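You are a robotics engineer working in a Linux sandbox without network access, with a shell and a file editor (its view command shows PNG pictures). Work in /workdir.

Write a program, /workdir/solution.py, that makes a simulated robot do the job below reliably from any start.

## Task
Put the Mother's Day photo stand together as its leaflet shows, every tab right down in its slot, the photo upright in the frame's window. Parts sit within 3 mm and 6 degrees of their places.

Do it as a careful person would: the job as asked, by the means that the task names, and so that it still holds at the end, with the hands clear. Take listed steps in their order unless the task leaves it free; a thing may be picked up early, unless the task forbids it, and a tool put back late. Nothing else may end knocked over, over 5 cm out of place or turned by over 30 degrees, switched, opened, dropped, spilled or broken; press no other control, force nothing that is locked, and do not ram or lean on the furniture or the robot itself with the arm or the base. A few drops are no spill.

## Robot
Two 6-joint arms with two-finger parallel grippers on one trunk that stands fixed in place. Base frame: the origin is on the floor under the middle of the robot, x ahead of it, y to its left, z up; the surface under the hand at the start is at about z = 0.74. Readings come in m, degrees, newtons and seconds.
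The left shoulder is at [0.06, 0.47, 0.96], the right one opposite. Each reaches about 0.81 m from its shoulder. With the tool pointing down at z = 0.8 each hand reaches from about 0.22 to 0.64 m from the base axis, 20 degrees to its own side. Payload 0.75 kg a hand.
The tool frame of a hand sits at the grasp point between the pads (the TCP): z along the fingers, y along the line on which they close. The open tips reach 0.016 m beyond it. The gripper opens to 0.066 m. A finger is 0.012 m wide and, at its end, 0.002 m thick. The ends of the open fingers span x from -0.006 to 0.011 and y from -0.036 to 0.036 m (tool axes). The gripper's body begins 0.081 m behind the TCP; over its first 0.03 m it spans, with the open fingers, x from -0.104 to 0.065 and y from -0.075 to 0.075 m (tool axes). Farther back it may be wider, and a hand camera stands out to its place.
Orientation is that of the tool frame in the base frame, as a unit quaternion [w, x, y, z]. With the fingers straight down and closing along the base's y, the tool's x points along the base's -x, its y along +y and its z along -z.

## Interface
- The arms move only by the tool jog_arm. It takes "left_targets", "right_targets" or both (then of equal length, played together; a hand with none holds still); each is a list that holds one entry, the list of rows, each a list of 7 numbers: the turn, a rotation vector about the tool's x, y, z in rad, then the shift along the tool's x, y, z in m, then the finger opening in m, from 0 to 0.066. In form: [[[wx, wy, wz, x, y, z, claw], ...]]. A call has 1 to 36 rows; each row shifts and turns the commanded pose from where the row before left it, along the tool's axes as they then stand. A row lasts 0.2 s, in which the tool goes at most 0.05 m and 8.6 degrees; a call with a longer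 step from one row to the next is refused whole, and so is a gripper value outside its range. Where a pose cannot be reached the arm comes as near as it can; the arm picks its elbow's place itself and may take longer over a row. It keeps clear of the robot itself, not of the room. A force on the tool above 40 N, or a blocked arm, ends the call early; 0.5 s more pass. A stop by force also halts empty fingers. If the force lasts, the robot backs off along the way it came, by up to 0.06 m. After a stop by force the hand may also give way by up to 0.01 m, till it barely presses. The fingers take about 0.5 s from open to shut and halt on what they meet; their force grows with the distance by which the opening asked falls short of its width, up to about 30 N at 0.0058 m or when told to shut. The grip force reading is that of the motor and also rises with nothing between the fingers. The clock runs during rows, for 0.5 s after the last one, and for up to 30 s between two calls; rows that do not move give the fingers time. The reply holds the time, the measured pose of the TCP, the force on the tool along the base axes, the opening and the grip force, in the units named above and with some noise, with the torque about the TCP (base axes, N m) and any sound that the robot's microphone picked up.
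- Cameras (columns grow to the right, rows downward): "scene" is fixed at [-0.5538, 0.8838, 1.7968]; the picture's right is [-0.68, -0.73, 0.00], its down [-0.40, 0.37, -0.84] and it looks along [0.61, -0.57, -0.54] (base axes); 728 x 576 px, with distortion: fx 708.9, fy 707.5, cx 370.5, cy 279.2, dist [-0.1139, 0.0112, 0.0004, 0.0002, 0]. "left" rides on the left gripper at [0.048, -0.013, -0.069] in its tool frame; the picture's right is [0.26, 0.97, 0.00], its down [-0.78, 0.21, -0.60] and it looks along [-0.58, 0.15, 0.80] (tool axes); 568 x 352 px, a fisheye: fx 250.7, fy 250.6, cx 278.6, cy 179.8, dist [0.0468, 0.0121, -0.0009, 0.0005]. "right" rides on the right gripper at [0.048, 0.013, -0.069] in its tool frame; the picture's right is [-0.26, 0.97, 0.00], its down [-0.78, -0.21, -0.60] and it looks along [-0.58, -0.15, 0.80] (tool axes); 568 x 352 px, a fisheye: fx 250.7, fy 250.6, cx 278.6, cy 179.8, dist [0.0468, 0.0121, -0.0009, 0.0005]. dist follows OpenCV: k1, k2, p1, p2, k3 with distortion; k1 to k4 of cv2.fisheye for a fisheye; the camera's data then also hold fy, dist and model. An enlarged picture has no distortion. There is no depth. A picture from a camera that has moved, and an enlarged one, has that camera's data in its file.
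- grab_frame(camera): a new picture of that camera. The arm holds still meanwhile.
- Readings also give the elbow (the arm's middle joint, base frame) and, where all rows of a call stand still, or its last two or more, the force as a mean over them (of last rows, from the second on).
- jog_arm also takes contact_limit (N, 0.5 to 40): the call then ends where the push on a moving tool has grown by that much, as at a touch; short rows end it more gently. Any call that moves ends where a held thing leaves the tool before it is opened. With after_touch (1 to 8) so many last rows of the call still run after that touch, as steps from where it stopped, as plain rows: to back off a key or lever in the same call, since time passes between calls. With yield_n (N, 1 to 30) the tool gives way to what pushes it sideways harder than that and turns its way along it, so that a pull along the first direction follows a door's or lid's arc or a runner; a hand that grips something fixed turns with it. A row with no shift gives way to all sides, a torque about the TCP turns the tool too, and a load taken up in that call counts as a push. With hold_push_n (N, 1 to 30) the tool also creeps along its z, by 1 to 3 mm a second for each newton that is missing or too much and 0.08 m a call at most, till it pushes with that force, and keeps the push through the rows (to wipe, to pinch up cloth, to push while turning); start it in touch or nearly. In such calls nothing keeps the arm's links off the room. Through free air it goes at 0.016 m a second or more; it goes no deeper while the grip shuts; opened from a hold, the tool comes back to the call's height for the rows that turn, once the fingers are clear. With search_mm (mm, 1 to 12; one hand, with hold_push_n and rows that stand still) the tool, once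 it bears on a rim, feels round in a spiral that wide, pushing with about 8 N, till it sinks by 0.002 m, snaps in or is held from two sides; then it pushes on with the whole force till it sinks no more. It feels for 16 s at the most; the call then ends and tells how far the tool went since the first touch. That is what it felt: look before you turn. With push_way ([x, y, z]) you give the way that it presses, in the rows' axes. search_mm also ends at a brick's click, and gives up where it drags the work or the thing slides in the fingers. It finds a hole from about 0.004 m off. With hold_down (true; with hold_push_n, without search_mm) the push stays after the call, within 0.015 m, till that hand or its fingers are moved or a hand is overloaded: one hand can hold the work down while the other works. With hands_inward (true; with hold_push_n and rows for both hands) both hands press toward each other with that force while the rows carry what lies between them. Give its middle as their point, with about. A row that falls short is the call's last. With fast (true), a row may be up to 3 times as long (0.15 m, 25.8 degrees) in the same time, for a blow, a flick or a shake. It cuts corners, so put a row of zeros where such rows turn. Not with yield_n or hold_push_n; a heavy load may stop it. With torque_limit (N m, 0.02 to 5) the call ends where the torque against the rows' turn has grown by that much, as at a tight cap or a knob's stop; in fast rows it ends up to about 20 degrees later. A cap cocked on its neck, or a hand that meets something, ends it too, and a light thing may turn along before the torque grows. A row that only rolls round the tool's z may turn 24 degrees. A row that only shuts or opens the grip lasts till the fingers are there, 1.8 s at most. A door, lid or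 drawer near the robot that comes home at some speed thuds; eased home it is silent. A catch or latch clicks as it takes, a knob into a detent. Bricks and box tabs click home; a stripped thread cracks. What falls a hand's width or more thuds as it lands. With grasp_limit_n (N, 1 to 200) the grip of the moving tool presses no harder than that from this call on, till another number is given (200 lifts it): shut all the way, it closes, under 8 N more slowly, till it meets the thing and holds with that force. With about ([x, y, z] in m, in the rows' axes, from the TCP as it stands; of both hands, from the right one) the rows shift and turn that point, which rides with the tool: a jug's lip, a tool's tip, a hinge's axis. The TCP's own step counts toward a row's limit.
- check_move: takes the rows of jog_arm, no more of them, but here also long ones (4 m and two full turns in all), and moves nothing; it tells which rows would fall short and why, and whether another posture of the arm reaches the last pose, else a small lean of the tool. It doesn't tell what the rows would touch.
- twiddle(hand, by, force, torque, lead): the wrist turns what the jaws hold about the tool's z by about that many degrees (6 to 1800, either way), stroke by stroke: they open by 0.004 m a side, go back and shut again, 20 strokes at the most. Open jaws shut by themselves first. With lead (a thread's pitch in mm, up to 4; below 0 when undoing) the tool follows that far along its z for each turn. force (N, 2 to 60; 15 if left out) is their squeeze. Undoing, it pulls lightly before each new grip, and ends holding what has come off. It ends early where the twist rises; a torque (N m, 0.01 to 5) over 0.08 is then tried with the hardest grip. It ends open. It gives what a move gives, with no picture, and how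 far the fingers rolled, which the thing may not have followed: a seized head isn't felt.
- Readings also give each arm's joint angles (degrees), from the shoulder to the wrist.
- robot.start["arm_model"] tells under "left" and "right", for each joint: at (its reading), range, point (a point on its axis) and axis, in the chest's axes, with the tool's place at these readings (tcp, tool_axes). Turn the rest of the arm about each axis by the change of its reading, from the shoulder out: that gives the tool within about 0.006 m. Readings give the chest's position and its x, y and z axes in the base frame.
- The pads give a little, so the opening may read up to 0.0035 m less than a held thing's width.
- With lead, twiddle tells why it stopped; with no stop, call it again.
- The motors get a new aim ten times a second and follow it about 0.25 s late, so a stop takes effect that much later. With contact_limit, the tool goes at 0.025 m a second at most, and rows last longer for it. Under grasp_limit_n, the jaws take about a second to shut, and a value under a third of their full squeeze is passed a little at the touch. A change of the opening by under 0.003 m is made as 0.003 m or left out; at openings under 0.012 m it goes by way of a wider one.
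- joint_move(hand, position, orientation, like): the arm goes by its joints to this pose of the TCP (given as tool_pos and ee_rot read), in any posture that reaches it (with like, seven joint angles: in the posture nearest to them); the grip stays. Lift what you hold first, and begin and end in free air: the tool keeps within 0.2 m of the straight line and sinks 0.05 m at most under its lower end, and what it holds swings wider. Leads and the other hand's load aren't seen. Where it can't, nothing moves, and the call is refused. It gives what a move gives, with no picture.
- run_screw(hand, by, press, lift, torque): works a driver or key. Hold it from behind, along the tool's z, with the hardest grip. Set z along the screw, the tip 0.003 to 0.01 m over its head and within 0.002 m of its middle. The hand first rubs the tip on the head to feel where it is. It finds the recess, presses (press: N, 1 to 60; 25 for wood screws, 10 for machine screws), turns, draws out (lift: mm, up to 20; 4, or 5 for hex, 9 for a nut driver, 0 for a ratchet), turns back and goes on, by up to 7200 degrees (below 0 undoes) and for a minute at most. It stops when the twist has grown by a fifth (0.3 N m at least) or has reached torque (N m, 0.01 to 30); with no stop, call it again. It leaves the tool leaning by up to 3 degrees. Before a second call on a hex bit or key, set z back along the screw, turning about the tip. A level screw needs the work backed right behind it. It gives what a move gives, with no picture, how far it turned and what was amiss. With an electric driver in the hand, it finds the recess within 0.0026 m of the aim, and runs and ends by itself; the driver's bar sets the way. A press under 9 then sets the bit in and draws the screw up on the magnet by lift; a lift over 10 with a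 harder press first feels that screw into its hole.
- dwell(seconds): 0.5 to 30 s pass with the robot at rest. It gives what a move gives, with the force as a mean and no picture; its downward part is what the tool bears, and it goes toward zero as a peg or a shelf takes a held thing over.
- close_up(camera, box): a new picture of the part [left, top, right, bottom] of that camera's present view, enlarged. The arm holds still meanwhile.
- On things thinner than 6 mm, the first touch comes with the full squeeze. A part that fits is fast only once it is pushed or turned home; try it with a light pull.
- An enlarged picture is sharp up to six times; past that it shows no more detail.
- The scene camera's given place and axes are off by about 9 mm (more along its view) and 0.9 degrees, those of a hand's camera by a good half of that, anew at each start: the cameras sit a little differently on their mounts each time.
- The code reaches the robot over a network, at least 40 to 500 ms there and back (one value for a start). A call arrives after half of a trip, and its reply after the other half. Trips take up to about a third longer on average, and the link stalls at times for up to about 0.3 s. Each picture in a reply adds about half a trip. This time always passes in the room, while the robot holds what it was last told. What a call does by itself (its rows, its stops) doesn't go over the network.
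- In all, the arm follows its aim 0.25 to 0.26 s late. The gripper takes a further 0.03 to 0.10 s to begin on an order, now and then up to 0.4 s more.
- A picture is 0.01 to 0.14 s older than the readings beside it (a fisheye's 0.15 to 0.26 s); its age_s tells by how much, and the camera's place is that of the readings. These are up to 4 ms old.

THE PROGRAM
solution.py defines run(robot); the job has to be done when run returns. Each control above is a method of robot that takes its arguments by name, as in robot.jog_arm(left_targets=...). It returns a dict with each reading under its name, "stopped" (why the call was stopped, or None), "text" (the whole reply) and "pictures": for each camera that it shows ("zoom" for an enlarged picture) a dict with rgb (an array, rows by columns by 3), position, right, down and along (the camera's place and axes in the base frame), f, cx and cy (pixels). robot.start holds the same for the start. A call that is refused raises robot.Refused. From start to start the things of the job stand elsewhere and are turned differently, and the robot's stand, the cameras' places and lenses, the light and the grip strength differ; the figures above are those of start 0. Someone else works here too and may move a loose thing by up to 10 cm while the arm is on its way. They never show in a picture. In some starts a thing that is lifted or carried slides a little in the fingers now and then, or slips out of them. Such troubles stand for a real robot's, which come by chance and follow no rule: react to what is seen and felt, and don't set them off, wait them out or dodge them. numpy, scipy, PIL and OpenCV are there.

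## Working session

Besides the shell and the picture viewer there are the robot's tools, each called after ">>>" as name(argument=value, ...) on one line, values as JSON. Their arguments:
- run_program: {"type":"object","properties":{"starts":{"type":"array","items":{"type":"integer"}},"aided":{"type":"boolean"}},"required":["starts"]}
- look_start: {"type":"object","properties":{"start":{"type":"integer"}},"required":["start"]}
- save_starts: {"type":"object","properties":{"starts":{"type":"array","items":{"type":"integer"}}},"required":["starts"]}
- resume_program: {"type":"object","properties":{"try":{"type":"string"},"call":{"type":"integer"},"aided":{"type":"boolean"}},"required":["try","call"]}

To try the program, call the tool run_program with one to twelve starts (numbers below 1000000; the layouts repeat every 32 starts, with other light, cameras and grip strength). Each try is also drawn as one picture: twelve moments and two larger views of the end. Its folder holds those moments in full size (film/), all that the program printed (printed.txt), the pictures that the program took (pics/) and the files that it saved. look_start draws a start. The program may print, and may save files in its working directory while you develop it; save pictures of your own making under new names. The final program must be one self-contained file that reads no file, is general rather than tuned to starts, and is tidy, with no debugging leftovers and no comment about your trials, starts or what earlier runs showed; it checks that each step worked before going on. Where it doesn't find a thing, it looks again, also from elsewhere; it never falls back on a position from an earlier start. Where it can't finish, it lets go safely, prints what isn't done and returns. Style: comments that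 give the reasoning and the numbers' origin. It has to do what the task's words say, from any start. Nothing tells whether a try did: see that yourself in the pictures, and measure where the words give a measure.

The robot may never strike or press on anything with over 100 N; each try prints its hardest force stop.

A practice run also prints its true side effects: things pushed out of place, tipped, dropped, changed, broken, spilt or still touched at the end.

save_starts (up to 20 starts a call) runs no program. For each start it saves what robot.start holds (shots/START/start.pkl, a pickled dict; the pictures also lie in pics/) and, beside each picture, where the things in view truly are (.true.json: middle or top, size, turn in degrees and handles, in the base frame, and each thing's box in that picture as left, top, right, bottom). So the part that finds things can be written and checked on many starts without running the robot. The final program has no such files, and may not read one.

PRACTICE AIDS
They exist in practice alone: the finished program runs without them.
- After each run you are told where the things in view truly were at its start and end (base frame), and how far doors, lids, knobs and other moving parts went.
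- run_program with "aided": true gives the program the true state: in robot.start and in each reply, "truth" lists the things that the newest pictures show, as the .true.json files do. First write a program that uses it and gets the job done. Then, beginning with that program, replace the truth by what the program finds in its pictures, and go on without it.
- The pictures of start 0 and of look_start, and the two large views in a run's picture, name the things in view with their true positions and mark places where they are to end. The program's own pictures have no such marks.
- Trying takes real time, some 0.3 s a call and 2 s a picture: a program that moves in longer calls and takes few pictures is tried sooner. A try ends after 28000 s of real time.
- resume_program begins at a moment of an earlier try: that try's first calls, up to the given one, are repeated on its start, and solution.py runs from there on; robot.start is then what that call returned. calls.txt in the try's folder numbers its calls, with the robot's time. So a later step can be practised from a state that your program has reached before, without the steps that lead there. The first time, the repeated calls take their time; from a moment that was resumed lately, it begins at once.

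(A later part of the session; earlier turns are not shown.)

```bash
cd /workdir && python3 -c "
import json,pickle,glob
import numpy as np
for s in range(32):
    th={}
    for c in ['scene','left','right']:
        for t in json.load(open(f'shots/{s}/pics/000_{c}.true.json'))['things']:
            th[(t['name'],tuple(t['centre']))]=t
    d=pickle.load(open(f'shots/{s}/start.pkl','rb'))
    print('---',s,d['left_tool_pos'],d['right_tool_pos'],d['chest position'],d['pictures']['scene']['position'],d['pictures']['scene']['f'],d['pictures']['scene']['rgb'].shape,d['pictures']['left']['f'],d['pictures']['left']['rgb'].shape,d['pictures']['left']['model'])
    print('   '+'; '.join(f\"{t['name']} {t['centre']} {t['yaw']:.0f}/{t['tilt']}\" for t in th.values()))
"
```

```text
--- 0 [0.3535, 0.0202, 0.9647] [0.3772, -0.2629, 1.0402] [-0.0001, 0.0002, 0.9599] [-0.5538  0.8838  1.7968] 708.9 (576, 728, 3) 250.7 (352, 568, 3) fisheye
   pocket frame [0.587, 0.259, 0.831] -90/0; mounted photo [0.504, 0.259, 0.81] -90/2; heart crest [0.417, 0.259, 0.779] -90/0; sloping strut [0.571, -0.341, 0.799] -90/0; navy dress form [0.587, -0.241, 0.84] -90/0; little sun hat [0.399, -0.004, 0.757] -91/0; letter m [0.497, -0.206, 0.772] -90/0; letter o [0.497, -0.336, 0.773] -90/0; letter m [0.497, -0.271, 0.772] -90/0; matchbox planter [0.342, -0.16, 0.763] 150/0; short paper rose [0.538, -0.162, 0.758] 113/86; short paper rose [0.363, -0.051, 0.758] 59/86; tall paper rose [0.376, -0.331, 0.755] -25/83; photo stand project board [0.462, -0.006, 0.753] -90/0; slotted base [0.502, -0.006, 0.759] -90/0
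--- 1 [0.2722, 0.1007, 1.0823] [0.4381, -0.3066, 1.0238] [-0.0001, 0.0, 0.96] [0.1587 0.5307 1.4941] 563.1 (576, 728, 3) 250.7 (352, 568, 3) fisheye
   pocket frame [0.587, 0.259, 0.831] -90/0; mounted photo [0.504, 0.259, 0.81] -90/2; heart crest [0.417, 0.259, 0.779] -90/0; sloping strut [0.571, -0.341, 0.799] -90/0; navy dress form [0.587, -0.241, 0.84] -90/0; little sun hat [0.318, 0.199, 0.757] 50/0; letter m [0.497, -0.206, 0.772] -90/0; letter o [0.497, -0.336, 0.773] -90/0; letter m [0.497, -0.271, 0.772] -90/0; matchbox planter [0.389, 0.001, 0.763] -2/0; short paper rose [0.416, -0.483, 0.749] 173/86; short paper rose [0.331, -0.144, 0.758] 179/86; tall paper rose [0.617, -0.106, 0.755] -17/83; photo stand project board [0.462, -0.006, 0.753] -90/0; slotted base [0.502, -0.006, 0.759] -90/0
--- 2 [0.3762, 0.1835, 0.9978] [0.3703, -0.194, 1.0052] [0.0001, -0.0002, 0.96] [ 0.2291 -0.1939  1.7766] 559.5 (576, 728, 3) 250.7 (352, 568, 3) fisheye
   pocket frame [0.587, 0.259, 0.831] -90/0; mounted photo [0.504, 0.259, 0.81] -90/2; heart crest [0.417, 0.259, 0.779] -90/0; sloping strut [0.571, -0.341, 0.799] -90/0; navy dress form [0.587, -0.241, 0.84] -90/0; little sun hat [0.398, -0.17, 0.757] 166/0; letter m [0.497, -0.206, 0.772] -90/0; letter o [0.497, -0.336, 0.773] -90/0; letter m [0.497, -0.271, 0.772] -90/0; matchbox planter [0.364, 0.192, 0.763] -125/0; short paper rose [0.277, -0.035, 0.749] 4/86; short paper rose [0.582, -0.374, 0.758] -82/86; tall paper rose [0.395, -0.071, 0.755] 171/83; slotted base [0.502, -0.006, 0.759] -90/0; photo stand project board [0.462, -0.006, 0.753] -90/0; photo stand leaflet [0.776, 0.064, 0.873] -87/0
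--- 3 [0.2874, 0.0404, 1.0449] [0.4286, -0.3048, 1.0014] [0.0001, 0.0002, 0.96] [-0.1311  1.1302  1.9615] 708.9 (576, 728, 3) 250.7 (352, 568, 3) fisheye
   pocket frame [0.587, 0.259, 0.831] -90/0; mounted photo [0.504, 0.259, 0.81] -90/2; heart crest [0.417, 0.259, 0.779] -90/0; sloping strut [0.571, -0.341, 0.799] -90/0; navy dress form [0.587, -0.241, 0.84] -90/0; little sun hat [0.284, 0.183, 0.755] -175/20; letter m [0.497, -0.206, 0.772] -90/0; letter o [0.497, -0.336, 0.773] -90/0; letter m [0.497, -0.271, 0.772] -90/0; matchbox planter [0.343, -0.412, 0.752] -172/90; short paper rose [0.307, -0.031, 0.758] -4/86; short paper rose [0.368, -0.299, 0.758] -8/86; tall paper rose [0.466, -0.199, 0.755] -175/83; photo stand project board [0.462, -0.006, 0.753] -90/0; slotted base [0.502, -0.006, 0.759] -90/0
--- 4 [0.3322, 0.1235, 1.0529] [0.3894, -0.2683, 1.0479] [0.0002, 0.0001, 0.96] [0.1584 0.1789 1.7164] 509.1 (576, 728, 3) 250.7 (352, 568, 3) fisheye
   pocket frame [0.587, 0.259, 0.831] -90/0; mounted photo [0.504, 0.259, 0.81] -90/2; heart crest [0.417, 0.259, 0.779] -90/0; sloping strut [0.571, -0.341, 0.799] -90/0; navy dress form [0.587, -0.241, 0.84] -90/0; little sun hat [0.497, 0.174, 0.757] 157/0; letter m [0.497, -0.206, 0.772] -90/0; letter o [0.497, -0.336, 0.773] -90/0; letter m [0.497, -0.271, 0.772] -90/0; matchbox planter [0.299, 0.084, 0.763] -38/0; short paper rose [0.608, -0.047, 0.758] -149/86; short paper rose [0.624, -0.104, 0.753] 96/96; tall paper rose [0.544, -0.206, 0.755] -15/83; photo stand project board [0.462, -0.006, 0.753] -90/0; slotted base [0.502, -0.006, 0.759] -90/0
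--- 5 [0.2749, 0.093, 1.0672] [0.4294, -0.2411, 0.9928] [0.0001, -0.0002, 0.9598] [0.2972 0.6195 1.5468] 584.7 (576, 728, 3) 250.7 (352, 568, 3) fisheye
   pocket frame [0.587, 0.259, 0.831] -90/0; mounted photo [0.504, 0.259, 0.81] -90/2; heart crest [0.417, 0.259, 0.779] -90/0; sloping strut [0.571, -0.341, 0.799] -90/0; navy dress form [0.587, -0.241, 0.84] -90/0; little sun hat [0.303, 0.234, 0.757] -132/0; letter m [0.497, -0.206, 0.772] -90/0; letter o [0.497, -0.336, 0.773] -90/0; letter m [0.497, -0.271, 0.772] -90/0; matchbox planter [0.405, 0.066, 0.763] -166/0; short paper rose [0.618, -0.089, 0.758] -83/86; short paper rose [0.672, -0.35, 0.749] 149/86; tall paper rose [0.424, -0.166, 0.755] 58/83; photo stand project board [0.462, -0.006, 0.753] -90/0; slotted base [0.502, -0.006, 0.759] -90/0; photo stand leaflet [0.77, -0.007, 0.873] -94/0
--- 6 [0.3535, 0.0237, 1.0084] [0.3751, -0.33, 1.0582] [0.0002, -0.0, 0.9601] [-0.3226  0.9027  2.0143] 708.9 (576, 728, 3) 250.7 (352, 568, 3) fisheye
   pocket frame [0.537, 0.259, 0.831] -90/0; mounted photo [0.454, 0.259, 0.81] -90/2; heart crest [0.367, 0.259, 0.779] -90/0; sloping strut [0.521, -0.341, 0.799] -90/0; navy dress form [0.537, -0.241, 0.84] -90/0; little sun hat [0.554, -0.055, 0.757] 179/0; letter m [0.447, -0.206, 0.772] -90/0; letter o [0.447, -0.336, 0.773] -90/0; letter m [0.447, -0.271, 0.772] -90/0; matchbox planter [0.311, -0.16, 0.763] 175/0; short paper rose [0.491, -0.204, 0.758] -46/86; short paper rose [0.295, 0.042, 0.758] -25/86; tall paper rose [0.403, -0.328, 0.755] 167/83; slotted base [0.452, -0.006, 0.759] -90/0; photo stand project board [0.412, -0.006, 0.753] -90/0; photo stand leaflet [0.724, 0.027, 0.873] -97/0
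--- 7 [0.2883, 0.0372, 1.0498] [0.3841, -0.3798, 1.0729] [0.0001, -0.0001, 0.9601] [0.1924 0.0097 1.75  ] 517.2 (576, 728, 3) 250.7 (352, 568, 3) fisheye
   pocket frame [0.537, 0.209, 0.831] -90/0; mounted photo [0.454, 0.209, 0.81] -90/2; heart crest [0.367, 0.209, 0.779] -90/0; sloping strut [0.521, -0.391, 0.799] -90/0; navy dress form [0.537, -0.291, 0.84] -90/0; little sun hat [0.335, -0.196, 0.757] -158/0; letter m [0.447, -0.256, 0.772] -90/0; letter o [0.447, -0.386, 0.773] -90/0; letter m [0.447, -0.321, 0.772] -90/0; matchbox planter [0.289, -0.118, 0.763] 47/0; short paper rose [0.337, -0.43, 0.758] -89/86; short paper rose [0.312, -0.287, 0.758] 121/86; tall paper rose [0.319, -0.34, 0.755] -31/83; photo stand project board [0.412, -0.056, 0.753] -90/0; slotted base [0.452, -0.056, 0.759] -90/0
--- 8 [0.3502, 0.0502, 0.9927] [0.3475, -0.2317, 1.0225] [0.0001, 0.0001, 0.9601] [-0.2548  0.6618  1.7715] 708.9 (576, 728, 3) 250.7 (352, 568, 3) fisheye
   pocket frame [0.587, 0.259, 0.831] -90/0; mounted photo [0.504, 0.259, 0.81] -90/2; heart crest [0.417, 0.259, 0.779] -90/0; sloping strut [0.571, -0.341, 0.799] -90/0; navy dress form [0.587, -0.241, 0.84] -90/0; little sun hat [0.405, -0.041, 0.757] -177/0; letter m [0.497, -0.206, 0.772] -90/0; letter o [0.497, -0.336, 0.773] -90/0; letter m [0.497, -0.271, 0.772] -90/0; matchbox planter [0.315, -0.119, 0.763] 161/0; short paper rose [0.352, 0.05, 0.758] 113/86; short paper rose [0.379, -0.356, 0.758] -146/86; tall paper rose [0.581, -0.391, 0.751] -118/91; photo stand project board [0.462, -0.006, 0.753] -90/0; slotted base [0.502, -0.006, 0.759] -90/0; photo stand leaflet [0.759, -0.032, 0.873] -92/0
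--- 9 [0.3495, 0.0557, 0.993] [0.3479, -0.2327, 1.0019] [0.0001, 0.0001, 0.96] [0.1576 0.8249 1.7348] 708.9 (576, 728, 3) 250.7 (352, 568, 3) fisheye
   pocket frame [0.637, 0.259, 0.831] -90/0; mounted photo [0.554, 0.259, 0.81] -90/2; heart crest [0.467, 0.259, 0.779] -90/0; sloping strut [0.621, -0.341, 0.799] -90/0; navy dress form [0.637, -0.241, 0.84] -90/0; little sun hat [0.349, 0.005, 0.757] 69/0; letter m [0.547, -0.206, 0.772] -90/0; letter o [0.547, -0.336, 0.773] -90/0; letter m [0.547, -0.271, 0.772] -90/0; matchbox planter [0.356, -0.214, 0.763] -145/0; short paper rose [0.323, -0.094, 0.765] 11/152; short paper rose [0.449, -0.162, 0.758] -130/86; tall paper rose [0.491, -0.18, 0.755] 47/83; photo stand project board [0.512, -0.006, 0.753] -90/0; slotted base [0.552, -0.006, 0.759] -90/0
--- 10 [0.3425, 0.091, 1.0221] [0.3921, -0.2956, 0.993] [-0.0002, -0.0001, 0.9601] [-0.1286  0.9513  2.0446] 708.9 (576, 728, 3) 250.7 (352, 568, 3) fisheye
   pocket frame [0.487, 0.259, 0.831] -90/0; mounted photo [0.404, 0.259, 0.81] -90/2; heart crest [0.317, 0.259, 0.779] -90/0; sloping strut [0.471, -0.341, 0.799] -90/0; navy dress form [0.487, -0.241, 0.84] -90/0; little sun hat [0.329, -0.172, 0.758] -94/2; letter m [0.397, -0.206, 0.772] -90/0; letter o [0.397, -0.336, 0.773] -90/0; letter m [0.397, -0.271, 0.772] -90/0; matchbox planter [0.503, -0.059, 0.763] -129/0; short paper rose [0.494, -0.175, 0.758] 67/86; short paper rose [0.452, -0.262, 0.758] -141/86; tall paper rose [0.348, -0.247, 0.755] 10/83; slotted base [0.402, -0.006, 0.759] -90/0; photo stand project board [0.362, -0.006, 0.753] -90/0; photo stand leaflet [0.675, -0.069, 0.873] -90/0
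--- 11 [0.3473, 0.0689, 1.0165] [0.3934, -0.2714, 1.0004] [0.0, -0.0002, 0.9599] [0.1746 0.636  1.3788] 617.1 (576, 728, 3) 250.7 (352, 568, 3) fisheye
   pocket frame [0.587, 0.259, 0.831] -90/0; mounted photo [0.504, 0.259, 0.81] -90/2; heart crest [0.417, 0.259, 0.779] -90/0; sloping strut [0.571, -0.341, 0.799] -90/0; navy dress form [0.587, -0.241, 0.84] -90/0; little sun hat [0.342, 0.141, 0.757] -81/0; letter m [0.497, -0.206, 0.772] -90/0; letter o [0.497, -0.336, 0.773] -90/0; letter m [0.497, -0.271, 0.772] -90/0; matchbox planter [0.388, -0.016, 0.763] -147/0; short paper rose [0.381, 0.052, 0.758] -94/86; short paper rose [0.594, -0.027, 0.758] -14/86; tall paper rose [0.622, -0.254, 0.755] 164/83; photo stand project board [0.462, -0.006, 0.753] -90/0; slotted base [0.502, -0.006, 0.759] -90/0; photo stand leaflet [0.773, -0.104, 0.873] -85/0
--- 12 [0.3458, 0.0749, 0.9646] [0.3543, -0.3099, 1.019] [-0.0001, -0.0001, 0.9601] [0.0951 0.3456 1.674 ] 594.0 (576, 728, 3) 250.7 (352, 568, 3) fisheye
   pocket frame [0.637, 0.209, 0.831] -90/0; mounted photo [0.554, 0.209, 0.81] -90/2; heart crest [0.467, 0.209, 0.779] -90/0; sloping strut [0.621, -0.391, 0.799] -90/0; navy dress form [0.637, -0.291, 0.84] -90/0; little sun hat [0.367, -0.145, 0.757] -112/0; letter m [0.547, -0.256, 0.772] -90/0; letter o [0.547, -0.386, 0.773] -90/0; letter m [0.547, -0.321, 0.772] -90/0; matchbox planter [0.405, 0.128, 0.763] 110/0; short paper rose [0.507, -0.429, 0.754] 171/68; short paper rose [0.378, -0.227, 0.758] 98/86; tall paper rose [0.724, -0.442, 0.747] 142/82; photo stand project board [0.512, -0.056, 0.753] -90/0; slotted base [0.552, -0.056, 0.759] -90/0
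--- 13 [0.3492, 0.055, 0.9642] [0.3845, -0.2454, 1.0128] [-0.0003, 0.0001, 0.9599] [0.293  0.6907 1.3367] 609.9 (576, 728, 3) 250.7 (352, 568, 3) fisheye
   pocket frame [0.587, 0.259, 0.831] -90/0; mounted photo [0.504, 0.259, 0.81] -90/2; heart crest [0.417, 0.259, 0.779] -90/0; sloping strut [0.571, -0.341, 0.799] -90/0; navy dress form [0.587, -0.241, 0.84] -90/0; little sun hat [0.284, -0.156, 0.755] 104/20; letter m [0.497, -0.206, 0.772] -90/0; letter o [0.497, -0.336, 0.773] -90/0; letter m [0.497, -0.271, 0.772] -90/0; matchbox planter [0.366, 0.199, 0.763] 179/0; short paper rose [0.45, -0.374, 0.758] -89/86; short paper rose [0.471, -0.168, 0.758] -179/86; tall paper rose [0.386, -0.348, 0.755] 29/83; photo stand project board [0.462, -0.006, 0.753] -90/0; slotted base [0.502, -0.006, 0.759] -90/0; photo stand leaflet [0.767, 0.015, 0.873] -91/0
--- 14 [0.3537, 0.0173, 0.9641] [0.3555, -0.3168, 1.0278] [0.0001, 0.0001, 0.9601] [ 0.1088 -0.6127  1.6263] 587.9 (576, 728, 3) 250.7 (352, 568, 3) fisheye
   pocket frame [0.537, 0.159, 0.831] -90/0; mounted photo [0.454, 0.159, 0.81] -90/2; heart crest [0.367, 0.159, 0.779] -90/0; sloping strut [0.521, -0.441, 0.799] -90/0; navy dress form [0.537, -0.341, 0.84] -90/0; little sun hat [0.353, 0.069, 0.757] 122/0; letter m [0.447, -0.306, 0.772] -90/0; letter o [0.447, -0.436, 0.773] -90/0; letter m [0.447, -0.371, 0.772] -90/0; matchbox planter [0.314, -0.059, 0.763] 31/0; short paper rose [0.571, -0.371, 0.758] 162/86; short paper rose [0.521, -0.478, 0.758] 96/86; tall paper rose [0.354, -0.222, 0.755] 124/83; slotted base [0.452, -0.106, 0.759] -90/0; photo stand project board [0.412, -0.106, 0.753] -90/0; photo stand leaflet [0.738, -0.09, 0.873] -91/0
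--- 15 [0.3504, 0.0495, 0.9642] [0.359, -0.2147, 1.0271] [-0.0, -0.0, 0.9598] [0.2428 0.2231 1.7765] 584.7 (576, 728, 3) 250.7 (352, 568, 3) fisheye
   pocket frame [0.587, 0.259, 0.831] -90/0; mounted photo [0.504, 0.259, 0.81] -90/2; heart crest [0.417, 0.259, 0.779] -90/0; sloping strut [0.571, -0.341, 0.799] -90/0; navy dress form [0.587, -0.241, 0.84] -90/0; little sun hat [0.401, 0.06, 0.757] -53/0; letter m [0.497, -0.206, 0.772] -90/0; letter o [0.497, -0.336, 0.773] -90/0; letter m [0.497, -0.271, 0.772] -90/0; matchbox planter [0.302, -0.07, 0.763] -162/0; short paper rose [0.593, -0.128, 0.758] -34/86; short paper rose [0.635, -0.304, 0.753] -60/64; tall paper rose [0.641, -0.227, 0.746] -28/83; photo stand project board [0.462, -0.006, 0.753] -90/0; slotted base [0.502, -0.006, 0.759] -90/0; photo stand leaflet [0.767, 0.072, 0.873] -85/0
--- 16 [0.3506, 0.0463, 0.9889] [0.3409, -0.2429, 1.0401] [0.0002, 0.0, 0.96] [0.2338 0.6901 1.3629] 639.4 (576, 728, 3) 250.7 (352, 568, 3) fisheye
   pocket frame [0.637, 0.259, 0.831] -90/0; mounted photo [0.554, 0.259, 0.81] -90/2; heart crest [0.467, 0.259, 0.779] -90/0; sloping strut [0.621, -0.341, 0.799] -90/0; navy dress form [0.637, -0.241, 0.84] -90/0; little sun hat [0.346, 0.053, 0.757] -53/0; letter m [0.547, -0.206, 0.772] -90/0; letter o [0.547, -0.336, 0.773] -90/0; letter m [0.547, -0.271, 0.772] -90/0; matchbox planter [0.424, -0.361, 0.763] -97/0; short paper rose [0.498, -0.339, 0.775] -77/180; short paper rose [0.399, -0.243, 0.758] 148/86; tall paper rose [0.398, -0.177, 0.755] 21/83; photo stand project board [0.512, -0.006, 0.753] -90/0; slotted base [0.552, -0.006, 0.759] -90/0
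--- 17 [0.352, 0.0363, 0.9888] [0.3498, -0.3185, 1.0786] [-0.0001, -0.0002, 0.96] [-0.0886  0.4511  1.8904] 708.9 (576, 728, 3) 250.7 (352, 568, 3) fisheye
   pocket frame [0.637, 0.209, 0.831] -90/0; mounted photo [0.554, 0.209, 0.81] -90/2; heart crest [0.467, 0.209, 0.779] -90/0; sloping strut [0.621, -0.391, 0.799] -90/0; navy dress form [0.637, -0.291, 0.84] -90/0; little sun hat [0.397, -0.235, 0.757] 97/0; letter m [0.547, -0.256, 0.772] -90/0; letter o [0.547, -0.386, 0.773] -90/0; letter m [0.547, -0.321, 0.772] -90/0; matchbox planter [0.328, -0.047, 0.76] 9/13; short paper rose [0.391, 0.01, 0.758] 67/86; short paper rose [0.36, -0.308, 0.758] 160/86; tall paper rose [0.591, -0.295, 0.755] 179/83; photo stand project board [0.512, -0.056, 0.753] -90/0; slotted base [0.552, -0.056, 0.759] -90/0
--- 18 [0.3427, 0.088, 1.0241] [0.2986, -0.1904, 1.0933] [-0.0, -0.0001, 0.96] [0.2917 0.6004 1.4937] 570.7 (576, 728, 3) 250.7 (352, 568, 3) fisheye
   pocket frame [0.587, 0.259, 0.831] -90/0; mounted photo [0.504, 0.259, 0.81] -90/2; heart crest [0.417, 0.259, 0.779] -90/0; sloping strut [0.571, -0.341, 0.799] -90/0; navy dress form [0.587, -0.241, 0.84] -90/0; little sun hat [0.542, 0.221, 0.757] 178/0; letter m [0.497, -0.206, 0.772] -90/0; letter o [0.497, -0.336, 0.773] -90/0; letter m [0.497, -0.271, 0.772] -90/0; matchbox planter [0.304, 0.054, 0.763] 29/0; short paper rose [0.282, -0.066, 0.758] -95/87; short paper rose [0.623, -0.006, 0.758] -110/86; tall paper rose [0.343, -0.203, 0.755] 100/83; photo stand project board [0.462, -0.006, 0.753] -90/0; slotted base [0.502, -0.006, 0.759] -90/0
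--- 19 [0.3523, 0.0332, 0.9638] [0.3946, -0.4033, 1.0314] [0.0, -0.0, 0.9601] [-0.4313  0.8065  2.0523] 708.9 (576, 728, 3) 250.7 (352, 568, 3) fisheye
   pocket frame [0.587, 0.259, 0.831] -90/0; mounted photo [0.504, 0.259, 0.81] -90/2; heart crest [0.417, 0.259, 0.779] -90/0; sloping strut [0.571, -0.341, 0.799] -90/0; navy dress form [0.587, -0.241, 0.84] -90/0; little sun hat [0.335, 0.086, 0.757] -86/0; letter m [0.497, -0.206, 0.772] -90/0; letter o [0.497, -0.336, 0.773] -90/0; letter m [0.497, -0.271, 0.772] -90/0; matchbox planter [0.372, -0.393, 0.761] -45/18; short paper rose [0.338, -0.32, 0.758] -90/86; short paper rose [0.532, -0.221, 0.758] -7/86; tall paper rose [0.333, -0.264, 0.755] 2/83; photo stand project board [0.462, -0.006, 0.753] -90/0; slotted base [0.502, -0.006, 0.759] -90/0
--- 20 [0.3536, 0.0078, 0.9639] [0.3216, -0.3886, 1.0207] [0.0, -0.0002, 0.9601] [0.1625 0.6126 1.8396] 708.9 (576, 728, 3) 250.7 (352, 568, 3) fisheye
   pocket frame [0.587, 0.159, 0.831] -90/0; mounted photo [0.504, 0.159, 0.81] -90/2; heart crest [0.417, 0.159, 0.779] -90/0; sloping strut [0.571, -0.441, 0.799] -90/0; navy dress form [0.587, -0.341, 0.84] -90/0; little sun hat [0.346, 0.053, 0.757] 50/0; letter m [0.497, -0.306, 0.772] -90/0; letter o [0.497, -0.436, 0.773] -90/0; letter m [0.497, -0.371, 0.772] -90/0; matchbox planter [0.311, -0.176, 0.763] 119/0; short paper rose [0.6, -0.254, 0.758] -109/86; short paper rose [0.543, -0.363, 0.758] 168/86; tall paper rose [0.322, -0.442, 0.755] -116/83; photo stand project board [0.462, -0.106, 0.753] -90/0; slotted base [0.502, -0.106, 0.759] -90/0; photo stand leaflet [0.777, -0.09, 0.873] -97/0
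--- 21 [0.3512, 0.0457, 0.9897] [0.4361, -0.3606, 1.0042] [0.0, 0.0001, 0.9601] [0.2111 0.6626 1.4092] 612.3 (576, 728, 3) 250.7 (352, 568, 3) fisheye
   pocket frame [0.587, 0.259, 0.831] -90/0; mounted photo [0.504, 0.259, 0.81] -90/2; heart crest [0.417, 0.259, 0.779] -90/0; sloping strut [0.571, -0.341, 0.799] -90/0; navy dress form [0.587, -0.241, 0.84] -90/0; little sun hat [0.597, -0.064, 0.757] 7/0; letter m [0.497, -0.206, 0.772] -90/0; letter o [0.497, -0.336, 0.773] -90/0; letter m [0.497, -0.271, 0.772] -90/0; matchbox planter [0.351, -0.401, 0.76] -124/13; short paper rose [0.454, -0.245, 0.758] -152/86; short paper rose [0.325, -0.329, 0.758] 128/86; tall paper rose [0.309, -0.127, 0.754] -91/80; photo stand project board [0.462, -0.006, 0.753] -90/0; slotted base [0.502, -0.006, 0.759] -90/0; photo stand leaflet [0.75, 0.058, 0.873] -90/0
--- 22 [0.3551, 0.0077, 0.9926] [0.4275, -0.3478, 1.0536] [0.0, 0.0001, 0.96] [-0.1038  0.3824  1.8663] 708.9 (576, 728, 3) 250.7 (352, 568, 3) fisheye
   pocket frame [0.637, 0.159, 0.831] -90/0; mounted photo [0.554, 0.159, 0.81] -90/2; heart crest [0.467, 0.159, 0.779] -90/0; sloping strut [0.621, -0.441, 0.799] -90/0; navy dress form [0.637, -0.341, 0.84] -90/0; little sun hat [0.368, -0.001, 0.757] 99/0; letter m [0.547, -0.306, 0.772] -90/0; letter o [0.547, -0.436, 0.773] -90/0; letter m [0.547, -0.371, 0.772] -90/0; matchbox planter [0.399, -0.377, 0.763] -109/0; short paper rose [0.372, -0.19, 0.774] 52/152; short paper rose [0.497, -0.356, 0.758] 13/86; tall paper rose [0.399, -0.174, 0.755] -126/83; photo stand project board [0.512, -0.106, 0.753] -90/0; slotted base [0.552, -0.106, 0.759] -90/0
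--- 23 [0.3493, 0.0587, 0.993] [0.4543, -0.3548, 1.0247] [0.0001, 0.0001, 0.9599] [-0.3868  0.8651  2.0114] 708.9 (576, 728, 3) 250.7 (352, 568, 3) fisheye
   pocket frame [0.587, 0.259, 0.831] -90/0; mounted photo [0.504, 0.259, 0.81] -90/2; heart crest [0.417, 0.259, 0.779] -90/0; sloping strut [0.571, -0.341, 0.799] -90/0; navy dress form [0.587, -0.241, 0.84] -90/0; little sun hat [0.359, 0.023, 0.757] -71/0; letter m [0.497, -0.206, 0.772] -90/0; letter o [0.497, -0.336, 0.773] -90/0; letter m [0.497, -0.271, 0.772] -90/0; matchbox planter [0.311, -0.279, 0.763] -91/0; short paper rose [0.482, -0.331, 0.765] 180/106; short paper rose [0.616, -0.034, 0.758] 154/86; tall paper rose [0.291, -0.161, 0.751] -118/91; photo stand project board [0.462, -0.006, 0.753] -90/0; slotted base [0.502, -0.006, 0.759] -90/0; photo stand leaflet [0.767, 0.034, 0.873] -94/0
--- 24 [0.3467, 0.0707, 0.9642] [0.394, -0.3518, 1.0058] [0.0001, -0.0001, 0.96] [-0.0399  1.021   1.2819] 708.9 (576, 728, 3) 250.7 (352, 568, 3) fisheye
   pocket frame [0.587, 0.259, 0.831] -90/0; mounted photo [0.504, 0.259, 0.81] -90/2; heart crest [0.417, 0.259, 0.779] -90/0; sloping strut [0.571, -0.341, 0.799] -90/0; navy dress form [0.587, -0.241, 0.84] -90/0; little sun hat [0.361, 0.307, 0.757] -167/0; letter m [0.497, -0.206, 0.772] -90/0; letter o [0.497, -0.336, 0.773] -90/0; letter m [0.497, -0.271, 0.772] -90/0; matchbox planter [0.374, -0.023, 0.763] 51/0; short paper rose [0.299, -0.258, 0.758] 172/86; short paper rose [0.358, -0.232, 0.758] 146/86; tall paper rose [0.371, -0.324, 0.755] 18/83; photo stand project board [0.462, -0.006, 0.753] -90/0; slotted base [0.502, -0.006, 0.759] -90/0
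--- 25 [0.3454, 0.0776, 0.9643] [0.3721, -0.1907, 0.9938] [-0.0, 0.0002, 0.9598] [0.1086 0.8401 2.198 ] 708.9 (576, 728, 3) 250.7 (352, 568, 3) fisheye
   pocket frame [0.587, 0.259, 0.831] -90/0; mounted photo [0.504, 0.259, 0.81] -90/2; heart crest [0.417, 0.259, 0.779] -90/0; sloping strut [0.571, -0.341, 0.799] -90/0; navy dress form [0.587, -0.241, 0.84] -90/0; little sun hat [0.34, 0.142, 0.757] -117/0; letter m [0.497, -0.206, 0.772] -90/0; letter o [0.497, -0.336, 0.773] -90/0; letter m [0.497, -0.271, 0.772] -90/0; matchbox planter [0.405, 0.069, 0.763] -139/0; short paper rose [0.316, -0.142, 0.758] -28/86; short paper rose [0.314, -0.292, 0.758] 95/86; tall paper rose [0.451, -0.208, 0.755] 1/83; photo stand project board [0.462, -0.006, 0.753] -90/0; slotted base [0.502, -0.006, 0.759] -90/0; photo stand leaflet [0.783, -0.093, 0.873] -100/0
--- 26 [0.3542, 0.003, 0.9631] [0.4078, -0.3927, 1.0236] [0.0001, 0.0, 0.96] [-0.3367  1.3262  2.2183] 708.9 (576, 728, 3) 250.7 (352, 568, 3) fisheye
   pocket frame [0.537, 0.159, 0.831] -90/0; mounted photo [0.454, 0.159, 0.81] -90/2; heart crest [0.367, 0.159, 0.779] -90/0; sloping strut [0.521, -0.441, 0.799] -90/0; navy dress form [0.537, -0.341, 0.84] -90/0; little sun hat [0.294, 0.044, 0.757] 103/0; letter m [0.447, -0.306, 0.772] -90/0; letter o [0.447, -0.436, 0.773] -90/0; letter m [0.447, -0.371, 0.772] -90/0; matchbox planter [0.508, 0.066, 0.763] 12/0; short paper rose [0.39, -0.268, 0.758] 174/86; short paper rose [0.363, -0.482, 0.758] -115/86; tall paper rose [0.291, -0.487, 0.752] -148/73; slotted base [0.452, -0.106, 0.759] -90/0; photo stand project board [0.412, -0.106, 0.753] -90/0; photo stand leaflet [0.731, -0.174, 0.873] -91/0
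--- 27 [0.2753, 0.0931, 1.0724] [0.2653, -0.1175, 1.0887] [0.0001, -0.0, 0.9602] [0.2759 0.5768 1.5238] 571.9 (576, 728, 3) 250.7 (352, 568, 3) fisheye
   pocket frame [0.587, 0.259, 0.831] -90/0; mounted photo [0.504, 0.259, 0.81] -90/2; heart crest [0.417, 0.259, 0.779] -90/0; sloping strut [0.571, -0.341, 0.799] -90/0; navy dress form [0.587, -0.241, 0.84] -90/0; little sun hat [0.314, 0.013, 0.757] -58/0; letter m [0.497, -0.206, 0.772] -90/0; letter o [0.497, -0.336, 0.773] -90/0; letter m [0.497, -0.271, 0.772] -90/0; matchbox planter [0.264, 0.177, 0.752] 74/90; short paper rose [0.385, -0.299, 0.758] -177/86; short paper rose [0.625, -0.257, 0.758] 33/49; tall paper rose [0.614, -0.128, 0.755] 152/83; photo stand project board [0.462, -0.006, 0.753] -90/0; slotted base [0.502, -0.006, 0.759] -90/0
--- 28 [0.2895, 0.0258, 1.0553] [0.4258, -0.3206, 1.0157] [-0.0001, -0.0, 0.9599] [0.1416 0.5868 1.5128] 612.9 (576, 728, 3) 250.7 (352, 568, 3) fisheye
   pocket frame [0.587, 0.259, 0.831] -90/0; mounted photo [0.504, 0.259, 0.81] -90/2; heart crest [0.417, 0.259, 0.779] -90/0; sloping strut [0.571, -0.341, 0.799] -90/0; navy dress form [0.587, -0.241, 0.84] -90/0; little sun hat [0.466, 0.173, 0.757] 129/0; letter m [0.497, -0.206, 0.772] -90/0; letter o [0.497, -0.336, 0.773] -90/0; letter m [0.497, -0.271, 0.772] -90/0; matchbox planter [0.374, -0.036, 0.763] -78/0; short paper rose [0.322, -0.182, 0.758] 101/86; short paper rose [0.601, -0.383, 0.751] 37/92; tall paper rose [0.38, -0.374, 0.751] -4/91; photo stand project board [0.462, -0.006, 0.753] -90/0; slotted base [0.502, -0.006, 0.759] -90/0
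--- 29 [0.2784, 0.0816, 1.084] [0.317, -0.1584, 1.0795] [-0.0, -0.0001, 0.96] [0.1618 0.5554 1.446 ] 584.2 (576, 728, 3) 250.7 (352, 568, 3) fisheye
   pocket frame [0.587, 0.259, 0.831] -90/0; mounted photo [0.504, 0.259, 0.81] -90/2; heart crest [0.417, 0.259, 0.779] -90/0; sloping strut [0.571, -0.341, 0.799] -90/0; navy dress form [0.587, -0.241, 0.84] -90/0; little sun hat [0.606, 0.033, 0.757] -173/0; letter m [0.497, -0.206, 0.772] -90/0; letter o [0.497, -0.336, 0.773] -90/0; letter m [0.497, -0.271, 0.772] -90/0; matchbox planter [0.403, 0.124, 0.763] -176/0; short paper rose [0.444, -0.26, 0.758] 178/86; short paper rose [0.331, -0.306, 0.758] -39/86; tall paper rose [0.619, -0.073, 0.754] -68/78; photo stand project board [0.462, -0.006, 0.753] -90/0; slotted base [0.502, -0.006, 0.759] -90/0
--- 30 [0.2827, 0.067, 1.0577] [0.3477, -0.2748, 1.0193] [-0.0001, 0.0001, 0.96] [-0.0765  0.3534  1.889 ] 708.9 (576, 728, 3) 250.7 (352, 568, 3) fisheye
   pocket frame [0.587, 0.209, 0.831] -90/0; mounted photo [0.504, 0.209, 0.81] -90/2; heart crest [0.417, 0.209, 0.779] -90/0; sloping strut [0.571, -0.391, 0.799] -90/0; navy dress form [0.587, -0.291, 0.84] -90/0; little sun hat [0.326, -0.077, 0.757] 109/0; letter m [0.497, -0.256, 0.772] -90/0; letter o [0.497, -0.386, 0.773] -90/0; letter m [0.497, -0.321, 0.772] -90/0; matchbox planter [0.4, 0.0, 0.763] -148/0; short paper rose [0.433, -0.225, 0.758] 64/86; short paper rose [0.384, -0.282, 0.758] -27/86; tall paper rose [0.447, -0.316, 0.755] 36/83; photo stand project board [0.462, -0.056, 0.753] -90/0; slotted base [0.502, -0.056, 0.759] -90/0
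--- 31 [0.2823, 0.0678, 1.0677] [0.4053, -0.2258, 1.0037] [0.0001, 0.0002, 0.9601] [0.1432 0.541  1.5298] 616.5 (576, 728, 3) 250.7 (352, 568, 3) fisheye
   pocket frame [0.587, 0.259, 0.831] -90/0; mounted photo [0.504, 0.259, 0.81] -90/2; heart crest [0.417, 0.259, 0.779] -90/0; sloping strut [0.571, -0.341, 0.799] -90/0; navy dress form [0.587, -0.241, 0.84] -90/0; little sun hat [0.604, 0.081, 0.757] -5/0; letter m [0.497, -0.206, 0.772] -90/0; letter o [0.497, -0.336, 0.773] -90/0; letter m [0.497, -0.271, 0.772] -90/0; matchbox planter [0.351, 0.059, 0.763] -118/0; short paper rose [0.383, -0.013, 0.758] -23/86; short paper rose [0.291, 0.015, 0.751] -131/91; tall paper rose [0.609, -0.287, 0.755] -45/83; photo stand project board [0.462, -0.006, 0.753] -90/0; slotted base [0.502, -0.006, 0.759] -90/0
```

```bash
cd /workdir && mkdir -p view && python3 -c "
from PIL import Image
for k in range(2):
  W=Image.new('RGB',(4*480,4*380))
  for i in range(16):
    im=Image.open(f'shots/{k*16+i}/pics/000_scene.png').resize((480,380))
    W.paste(im,((i%4)*480,(i//4)*380))
  W.save(f'view/scenes{k}.png')
"
```

```text
(no output)
```

View /workdir/view/scenes0.png

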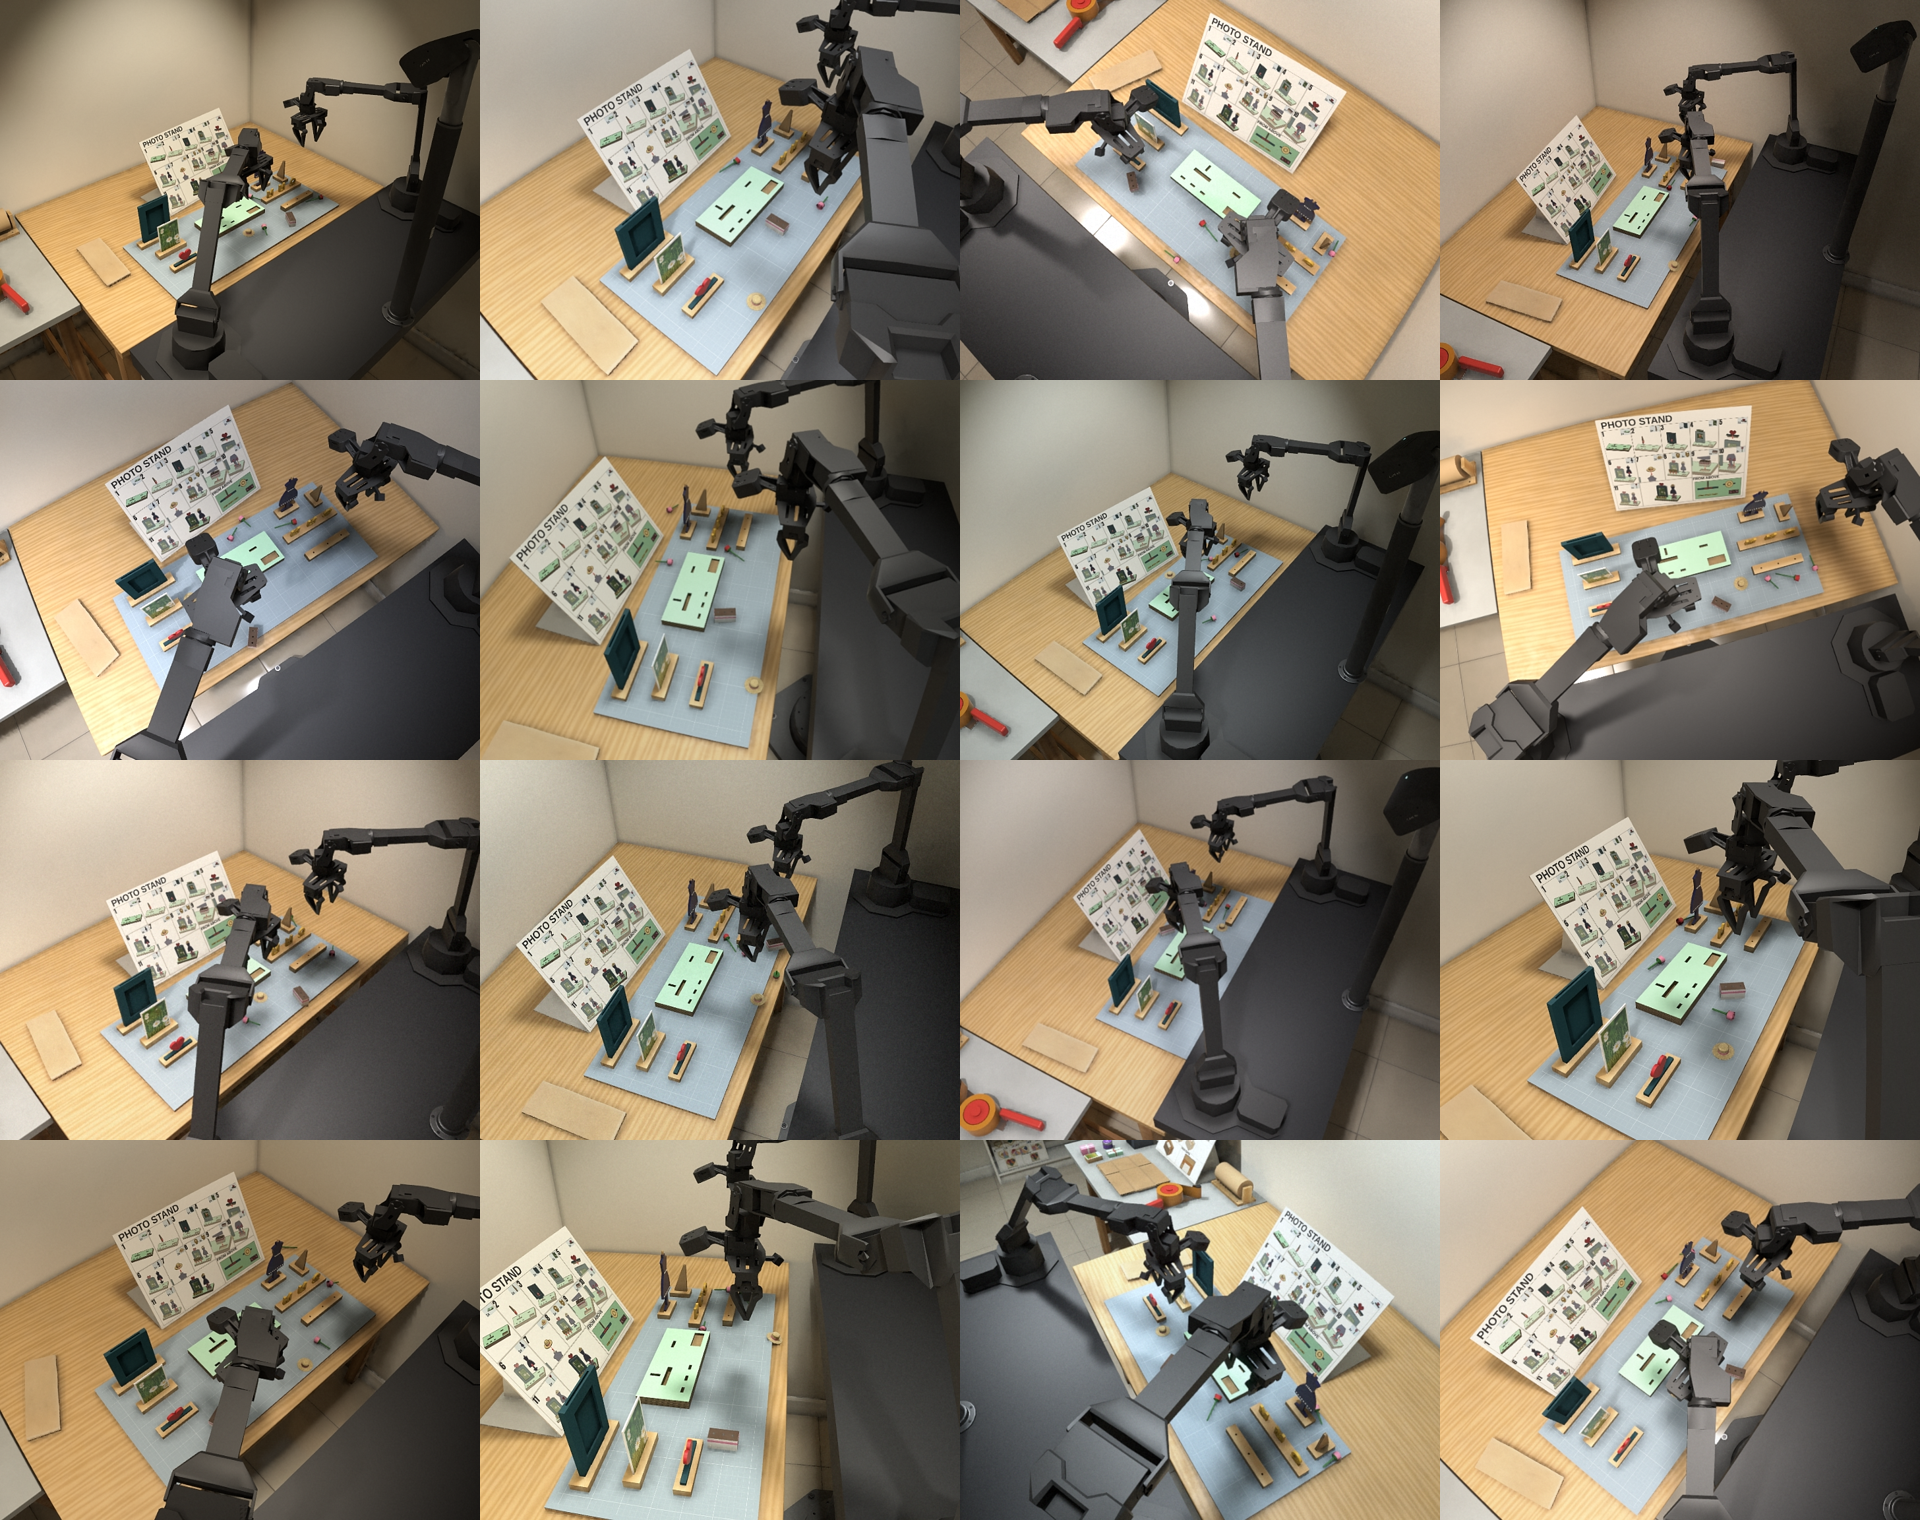

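```bash
cd /workdir && cat > solution.py <<'EOF'
import numpy as np, pickle
from scipy.spatial.transform import Rotation as Rot
def qR(q): return Rot.from_quat([q[1],q[2],q[3],q[0]]).as_matrix()
def Rq(R):
    q=Rot.from_matrix(R).as_quat(); return [q[3],q[0],q[1],q[2]]
DOWN=np.diag([-1.,1,-1])
def run(robot):
    s=robot.start
    def jm(h,p,R):
        try:
            r=robot.joint_move(hand=h,position=list(map(float,p)),orientation=[float(x) for x in Rq(R)])
            print(r['text'])
        except robot.Refused as e: print('refused',e)
    jm('left',[0.58,0.06,1.0],Rot.from_euler('zy',[-15,-10],degrees=True).as_matrix()@DOWN)
    r=robot.grab_frame(camera='left'); print(r['text'], r.keys())
    jm('left',[0.50,0.06,0.92],Rot.from_euler('zy',[-15,-60],degrees=True).as_matrix()@DOWN)
    r=robot.grab_frame(camera='left')
    for y in range(3):
        for x in range(3):
            r=robot.close_up(camera='left',box=[130+x*100,20+y*70,130+x*100+120,20+y*70+85])
    print(r['text']); print({k:(v if k!='rgb' else v.shape) for k,v in r['pictures']['zoom'].items()})
    r=robot.close_up(camera='scene',box=[330,10,590,250])
    print({k:(v if k!='rgb' else v.shape) for k,v in r['pictures']['zoom'].items()})
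    print(r.get('truth'))
EOF
```

```text
(no output)
```

>>> run_program(starts=[2], aided=true)

```text
start 2: the program ran to its end; ended at 10 s after 14 calls; force stops 0; side effects: none; picture: runs/004_start2/film.png
truly, at the start (base frame, m): pocket frame middle [0.587, 0.259, 0.831], turned -90.0 degrees; mounted photo middle [0.504, 0.259, 0.81], turned -90.0 degrees; heart crest middle [0.417, 0.259, 0.779], turned -90.0 degrees; sloping strut middle [0.571, -0.341, 0.799], turned -90.0 degrees; navy dress form middle [0.587, -0.241, 0.84], turned -90.0 degrees; little sun hat middle [0.398, -0.17, 0.757], turned 166.0 degrees; letter m middle [0.497, -0.206, 0.772], turned -90.0 degrees; letter o middle [0.497, -0.336, 0.773], turned -90.0 degrees; letter m middle [0.497, -0.271, 0.772], turned -90.0 degrees; matchbox planter middle [0.364, 0.192, 0.763], turned -125.0 degrees; short paper rose middle [0.277, -0.035, 0.749], turned 4.0 degrees; short paper rose middle [0.582, -0.374, 0.758], turned -82.0 degrees; tall paper rose middle [0.395, -0.071, 0.755], turned 171.0 degrees; slotted base middle [0.502, -0.006, 0.759], turned -90.0 degrees; photo stand project board middle [0.462, -0.006, 0.753], turned -90.0 degrees; photo stand leaflet middle [0.776, 0.064, 0.873], turned -87.0 degrees
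truly, at the end (base frame, m): pocket frame middle [0.587, 0.259, 0.831], turned -90.0 degrees; mounted photo middle [0.504, 0.259, 0.81], turned -90.0 degrees; heart crest middle [0.417, 0.259, 0.779], turned -90.0 degrees; sloping strut middle [0.571, -0.341, 0.799], turned -90.0 degrees; navy dress form middle [0.587, -0.241, 0.84], turned -90.0 degrees; little sun hat middle [0.398, -0.17, 0.757], turned 166.0 degrees; letter m middle [0.497, -0.206, 0.772], turned -90.0 degrees; letter o middle [0.497, -0.336, 0.773], turned -90.0 degrees; letter m middle [0.497, -0.271, 0.772], turned -90.0 degrees; matchbox planter middle [0.364, 0.192, 0.763], turned -125.0 degrees; short paper rose middle [0.277, -0.035, 0.749], turned 4.0 degrees; short paper rose middle [0.582, -0.374, 0.758], turned -82.0 degrees; tall paper rose middle [0.395, -0.071, 0.755], turned 171.0 degrees; slotted base middle [0.502, -0.006, 0.759], turned -90.0 degrees; photo stand project board middle [0.462, -0.006, 0.753], turned -90.0 degrees; photo stand leaflet middle [0.776, 0.064, 0.873], turned -87.0 degrees
rray([-0.7276, -0.6051, -0.3233]), 'along': array([ 0.2486,  0.2067, -0.9463]), 'f': 1267.3, 'cx': 150.4, 'cy': 641.1, 'age_s': 0.084, 'rgb': (575, 728, 3)}
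[{'name': 'pocket frame', 'centre': [0.587, 0.259, 0.831], 'size': [0.113, 0.011, 0.163], 'yaw': -90.0, 'tilt': 0, 'foot_top_z': [0.75, 0.913]}, {'name': 'mounted photo', 'centre': [0.504, 0.259, 0.81], 'size': [0.08, 0.002, 0.122], 'yaw': -90.0, 'tilt': 2, 'foot_top_z': [0.749, 0.871]}, {'name': 'heart crest', 'centre': [0.417, 0.259, 0.779], 'size': [0.09, 0.01, 0.053], 'yaw': -90.0, 'tilt': 0, 'foot_top_z': [0.752, 0.805]}, {'name': 'sloping strut', 'centre': [0.571, -0.341, 0.799], 'size': [0.007, 0.038, 0.098], 'yaw': -90.0, 'tilt': 0, 'foot_top_z': [0.75, 0.848]}, {'name': 'navy dress form', 'centre': [0.587, -0.241, 0.84], 'size': [0.067, 0.007, 0.181], 'yaw': -90.0, 'tilt': 0, 'foot_top_z': [0.75, 0.931]}, {'name': 'little sun hat', 'centre': [0.398, -0.17, 0.757], 'size': [0.043, 0.043, 0.016], 'yaw': 166.0, 'tilt': 0, 'foot_top_z': [0.749, 0.765]}, {'name': 'letter m', 'centre': [0.497, -0.206, 0.772], 'size': [0.032, 0.006, 0.045], 'yaw': -90.0, 'tilt': 0, 'foot_top_z': [0.75, 0.795]}, {'name': 'letter o', 'centre': [0.497, -0.336, 0.773], 'size': [0.032, 0.006, 0.046], 'yaw': -90.0, 'tilt': 0, 'foot_top_z': [0.75, 0.795]}, {'name': 'letter m', 'centre': [0.497, -0.271, 0.772], 'size': [0.032, 0.006, 0.045], 'yaw': -90.0, 'tilt': 0, 'foot_top_z': [0.75, 0.795]}, {'name': 'matchbox planter', 'centre': [0.364, 0.192, 0.763], 'size': [0.054, 0.024, 0.028], 'yaw': -125.0, 'tilt': 0, 'foot_top_z': [0.749, 0.777]}, {'name': 'short paper rose', 'centre': [0.277, -0.035, 0.749], 'size': [0.021, 0.021, 0.052], 'yaw': 4.0, 'tilt': 86, 'foot_top_z': [0.734, 0.763]}, {'name': 'short paper rose', 'centre': [0.582, -0.374, 0.758], 'size': [0.021, 0.021, 0.052], 'yaw': -82.0, 'tilt': 86, 'foot_top_z': [0.743, 0.772]}, {'name': 'tall paper rose', 'centre': [0.395, -0.071, 0.755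], 'size': [0.021, 0.021, 0.074], 'yaw': 171.0, 'tilt': 83, 'foot_top_z': [0.738, 0.773]}, {'name': 'slotted base', 'centre': [0.502, -0.006, 0.759], 'size': [0.25, 0.11, 0.02], 'yaw': -90.0, 'tilt': 0, 'foot_top_z': [0.749, 0.769]}, {'name': 'photo stand project board', 'centre': [0.462, -0.006, 0.753], 'size': [0.76, 0.34, 0.027], 'yaw': -90.0, 'tilt': 0, 'foot_top_z': [0.74, 0.767]}, {'name': 'photo stand leaflet', 'centre': [0.776, 0.064, 0.873], 'size': [0.42, 0.193, 0.265], 'yaw': -87.0, 'tilt': 0, 'foot_top_z': [0.74, 1.005]}]
```

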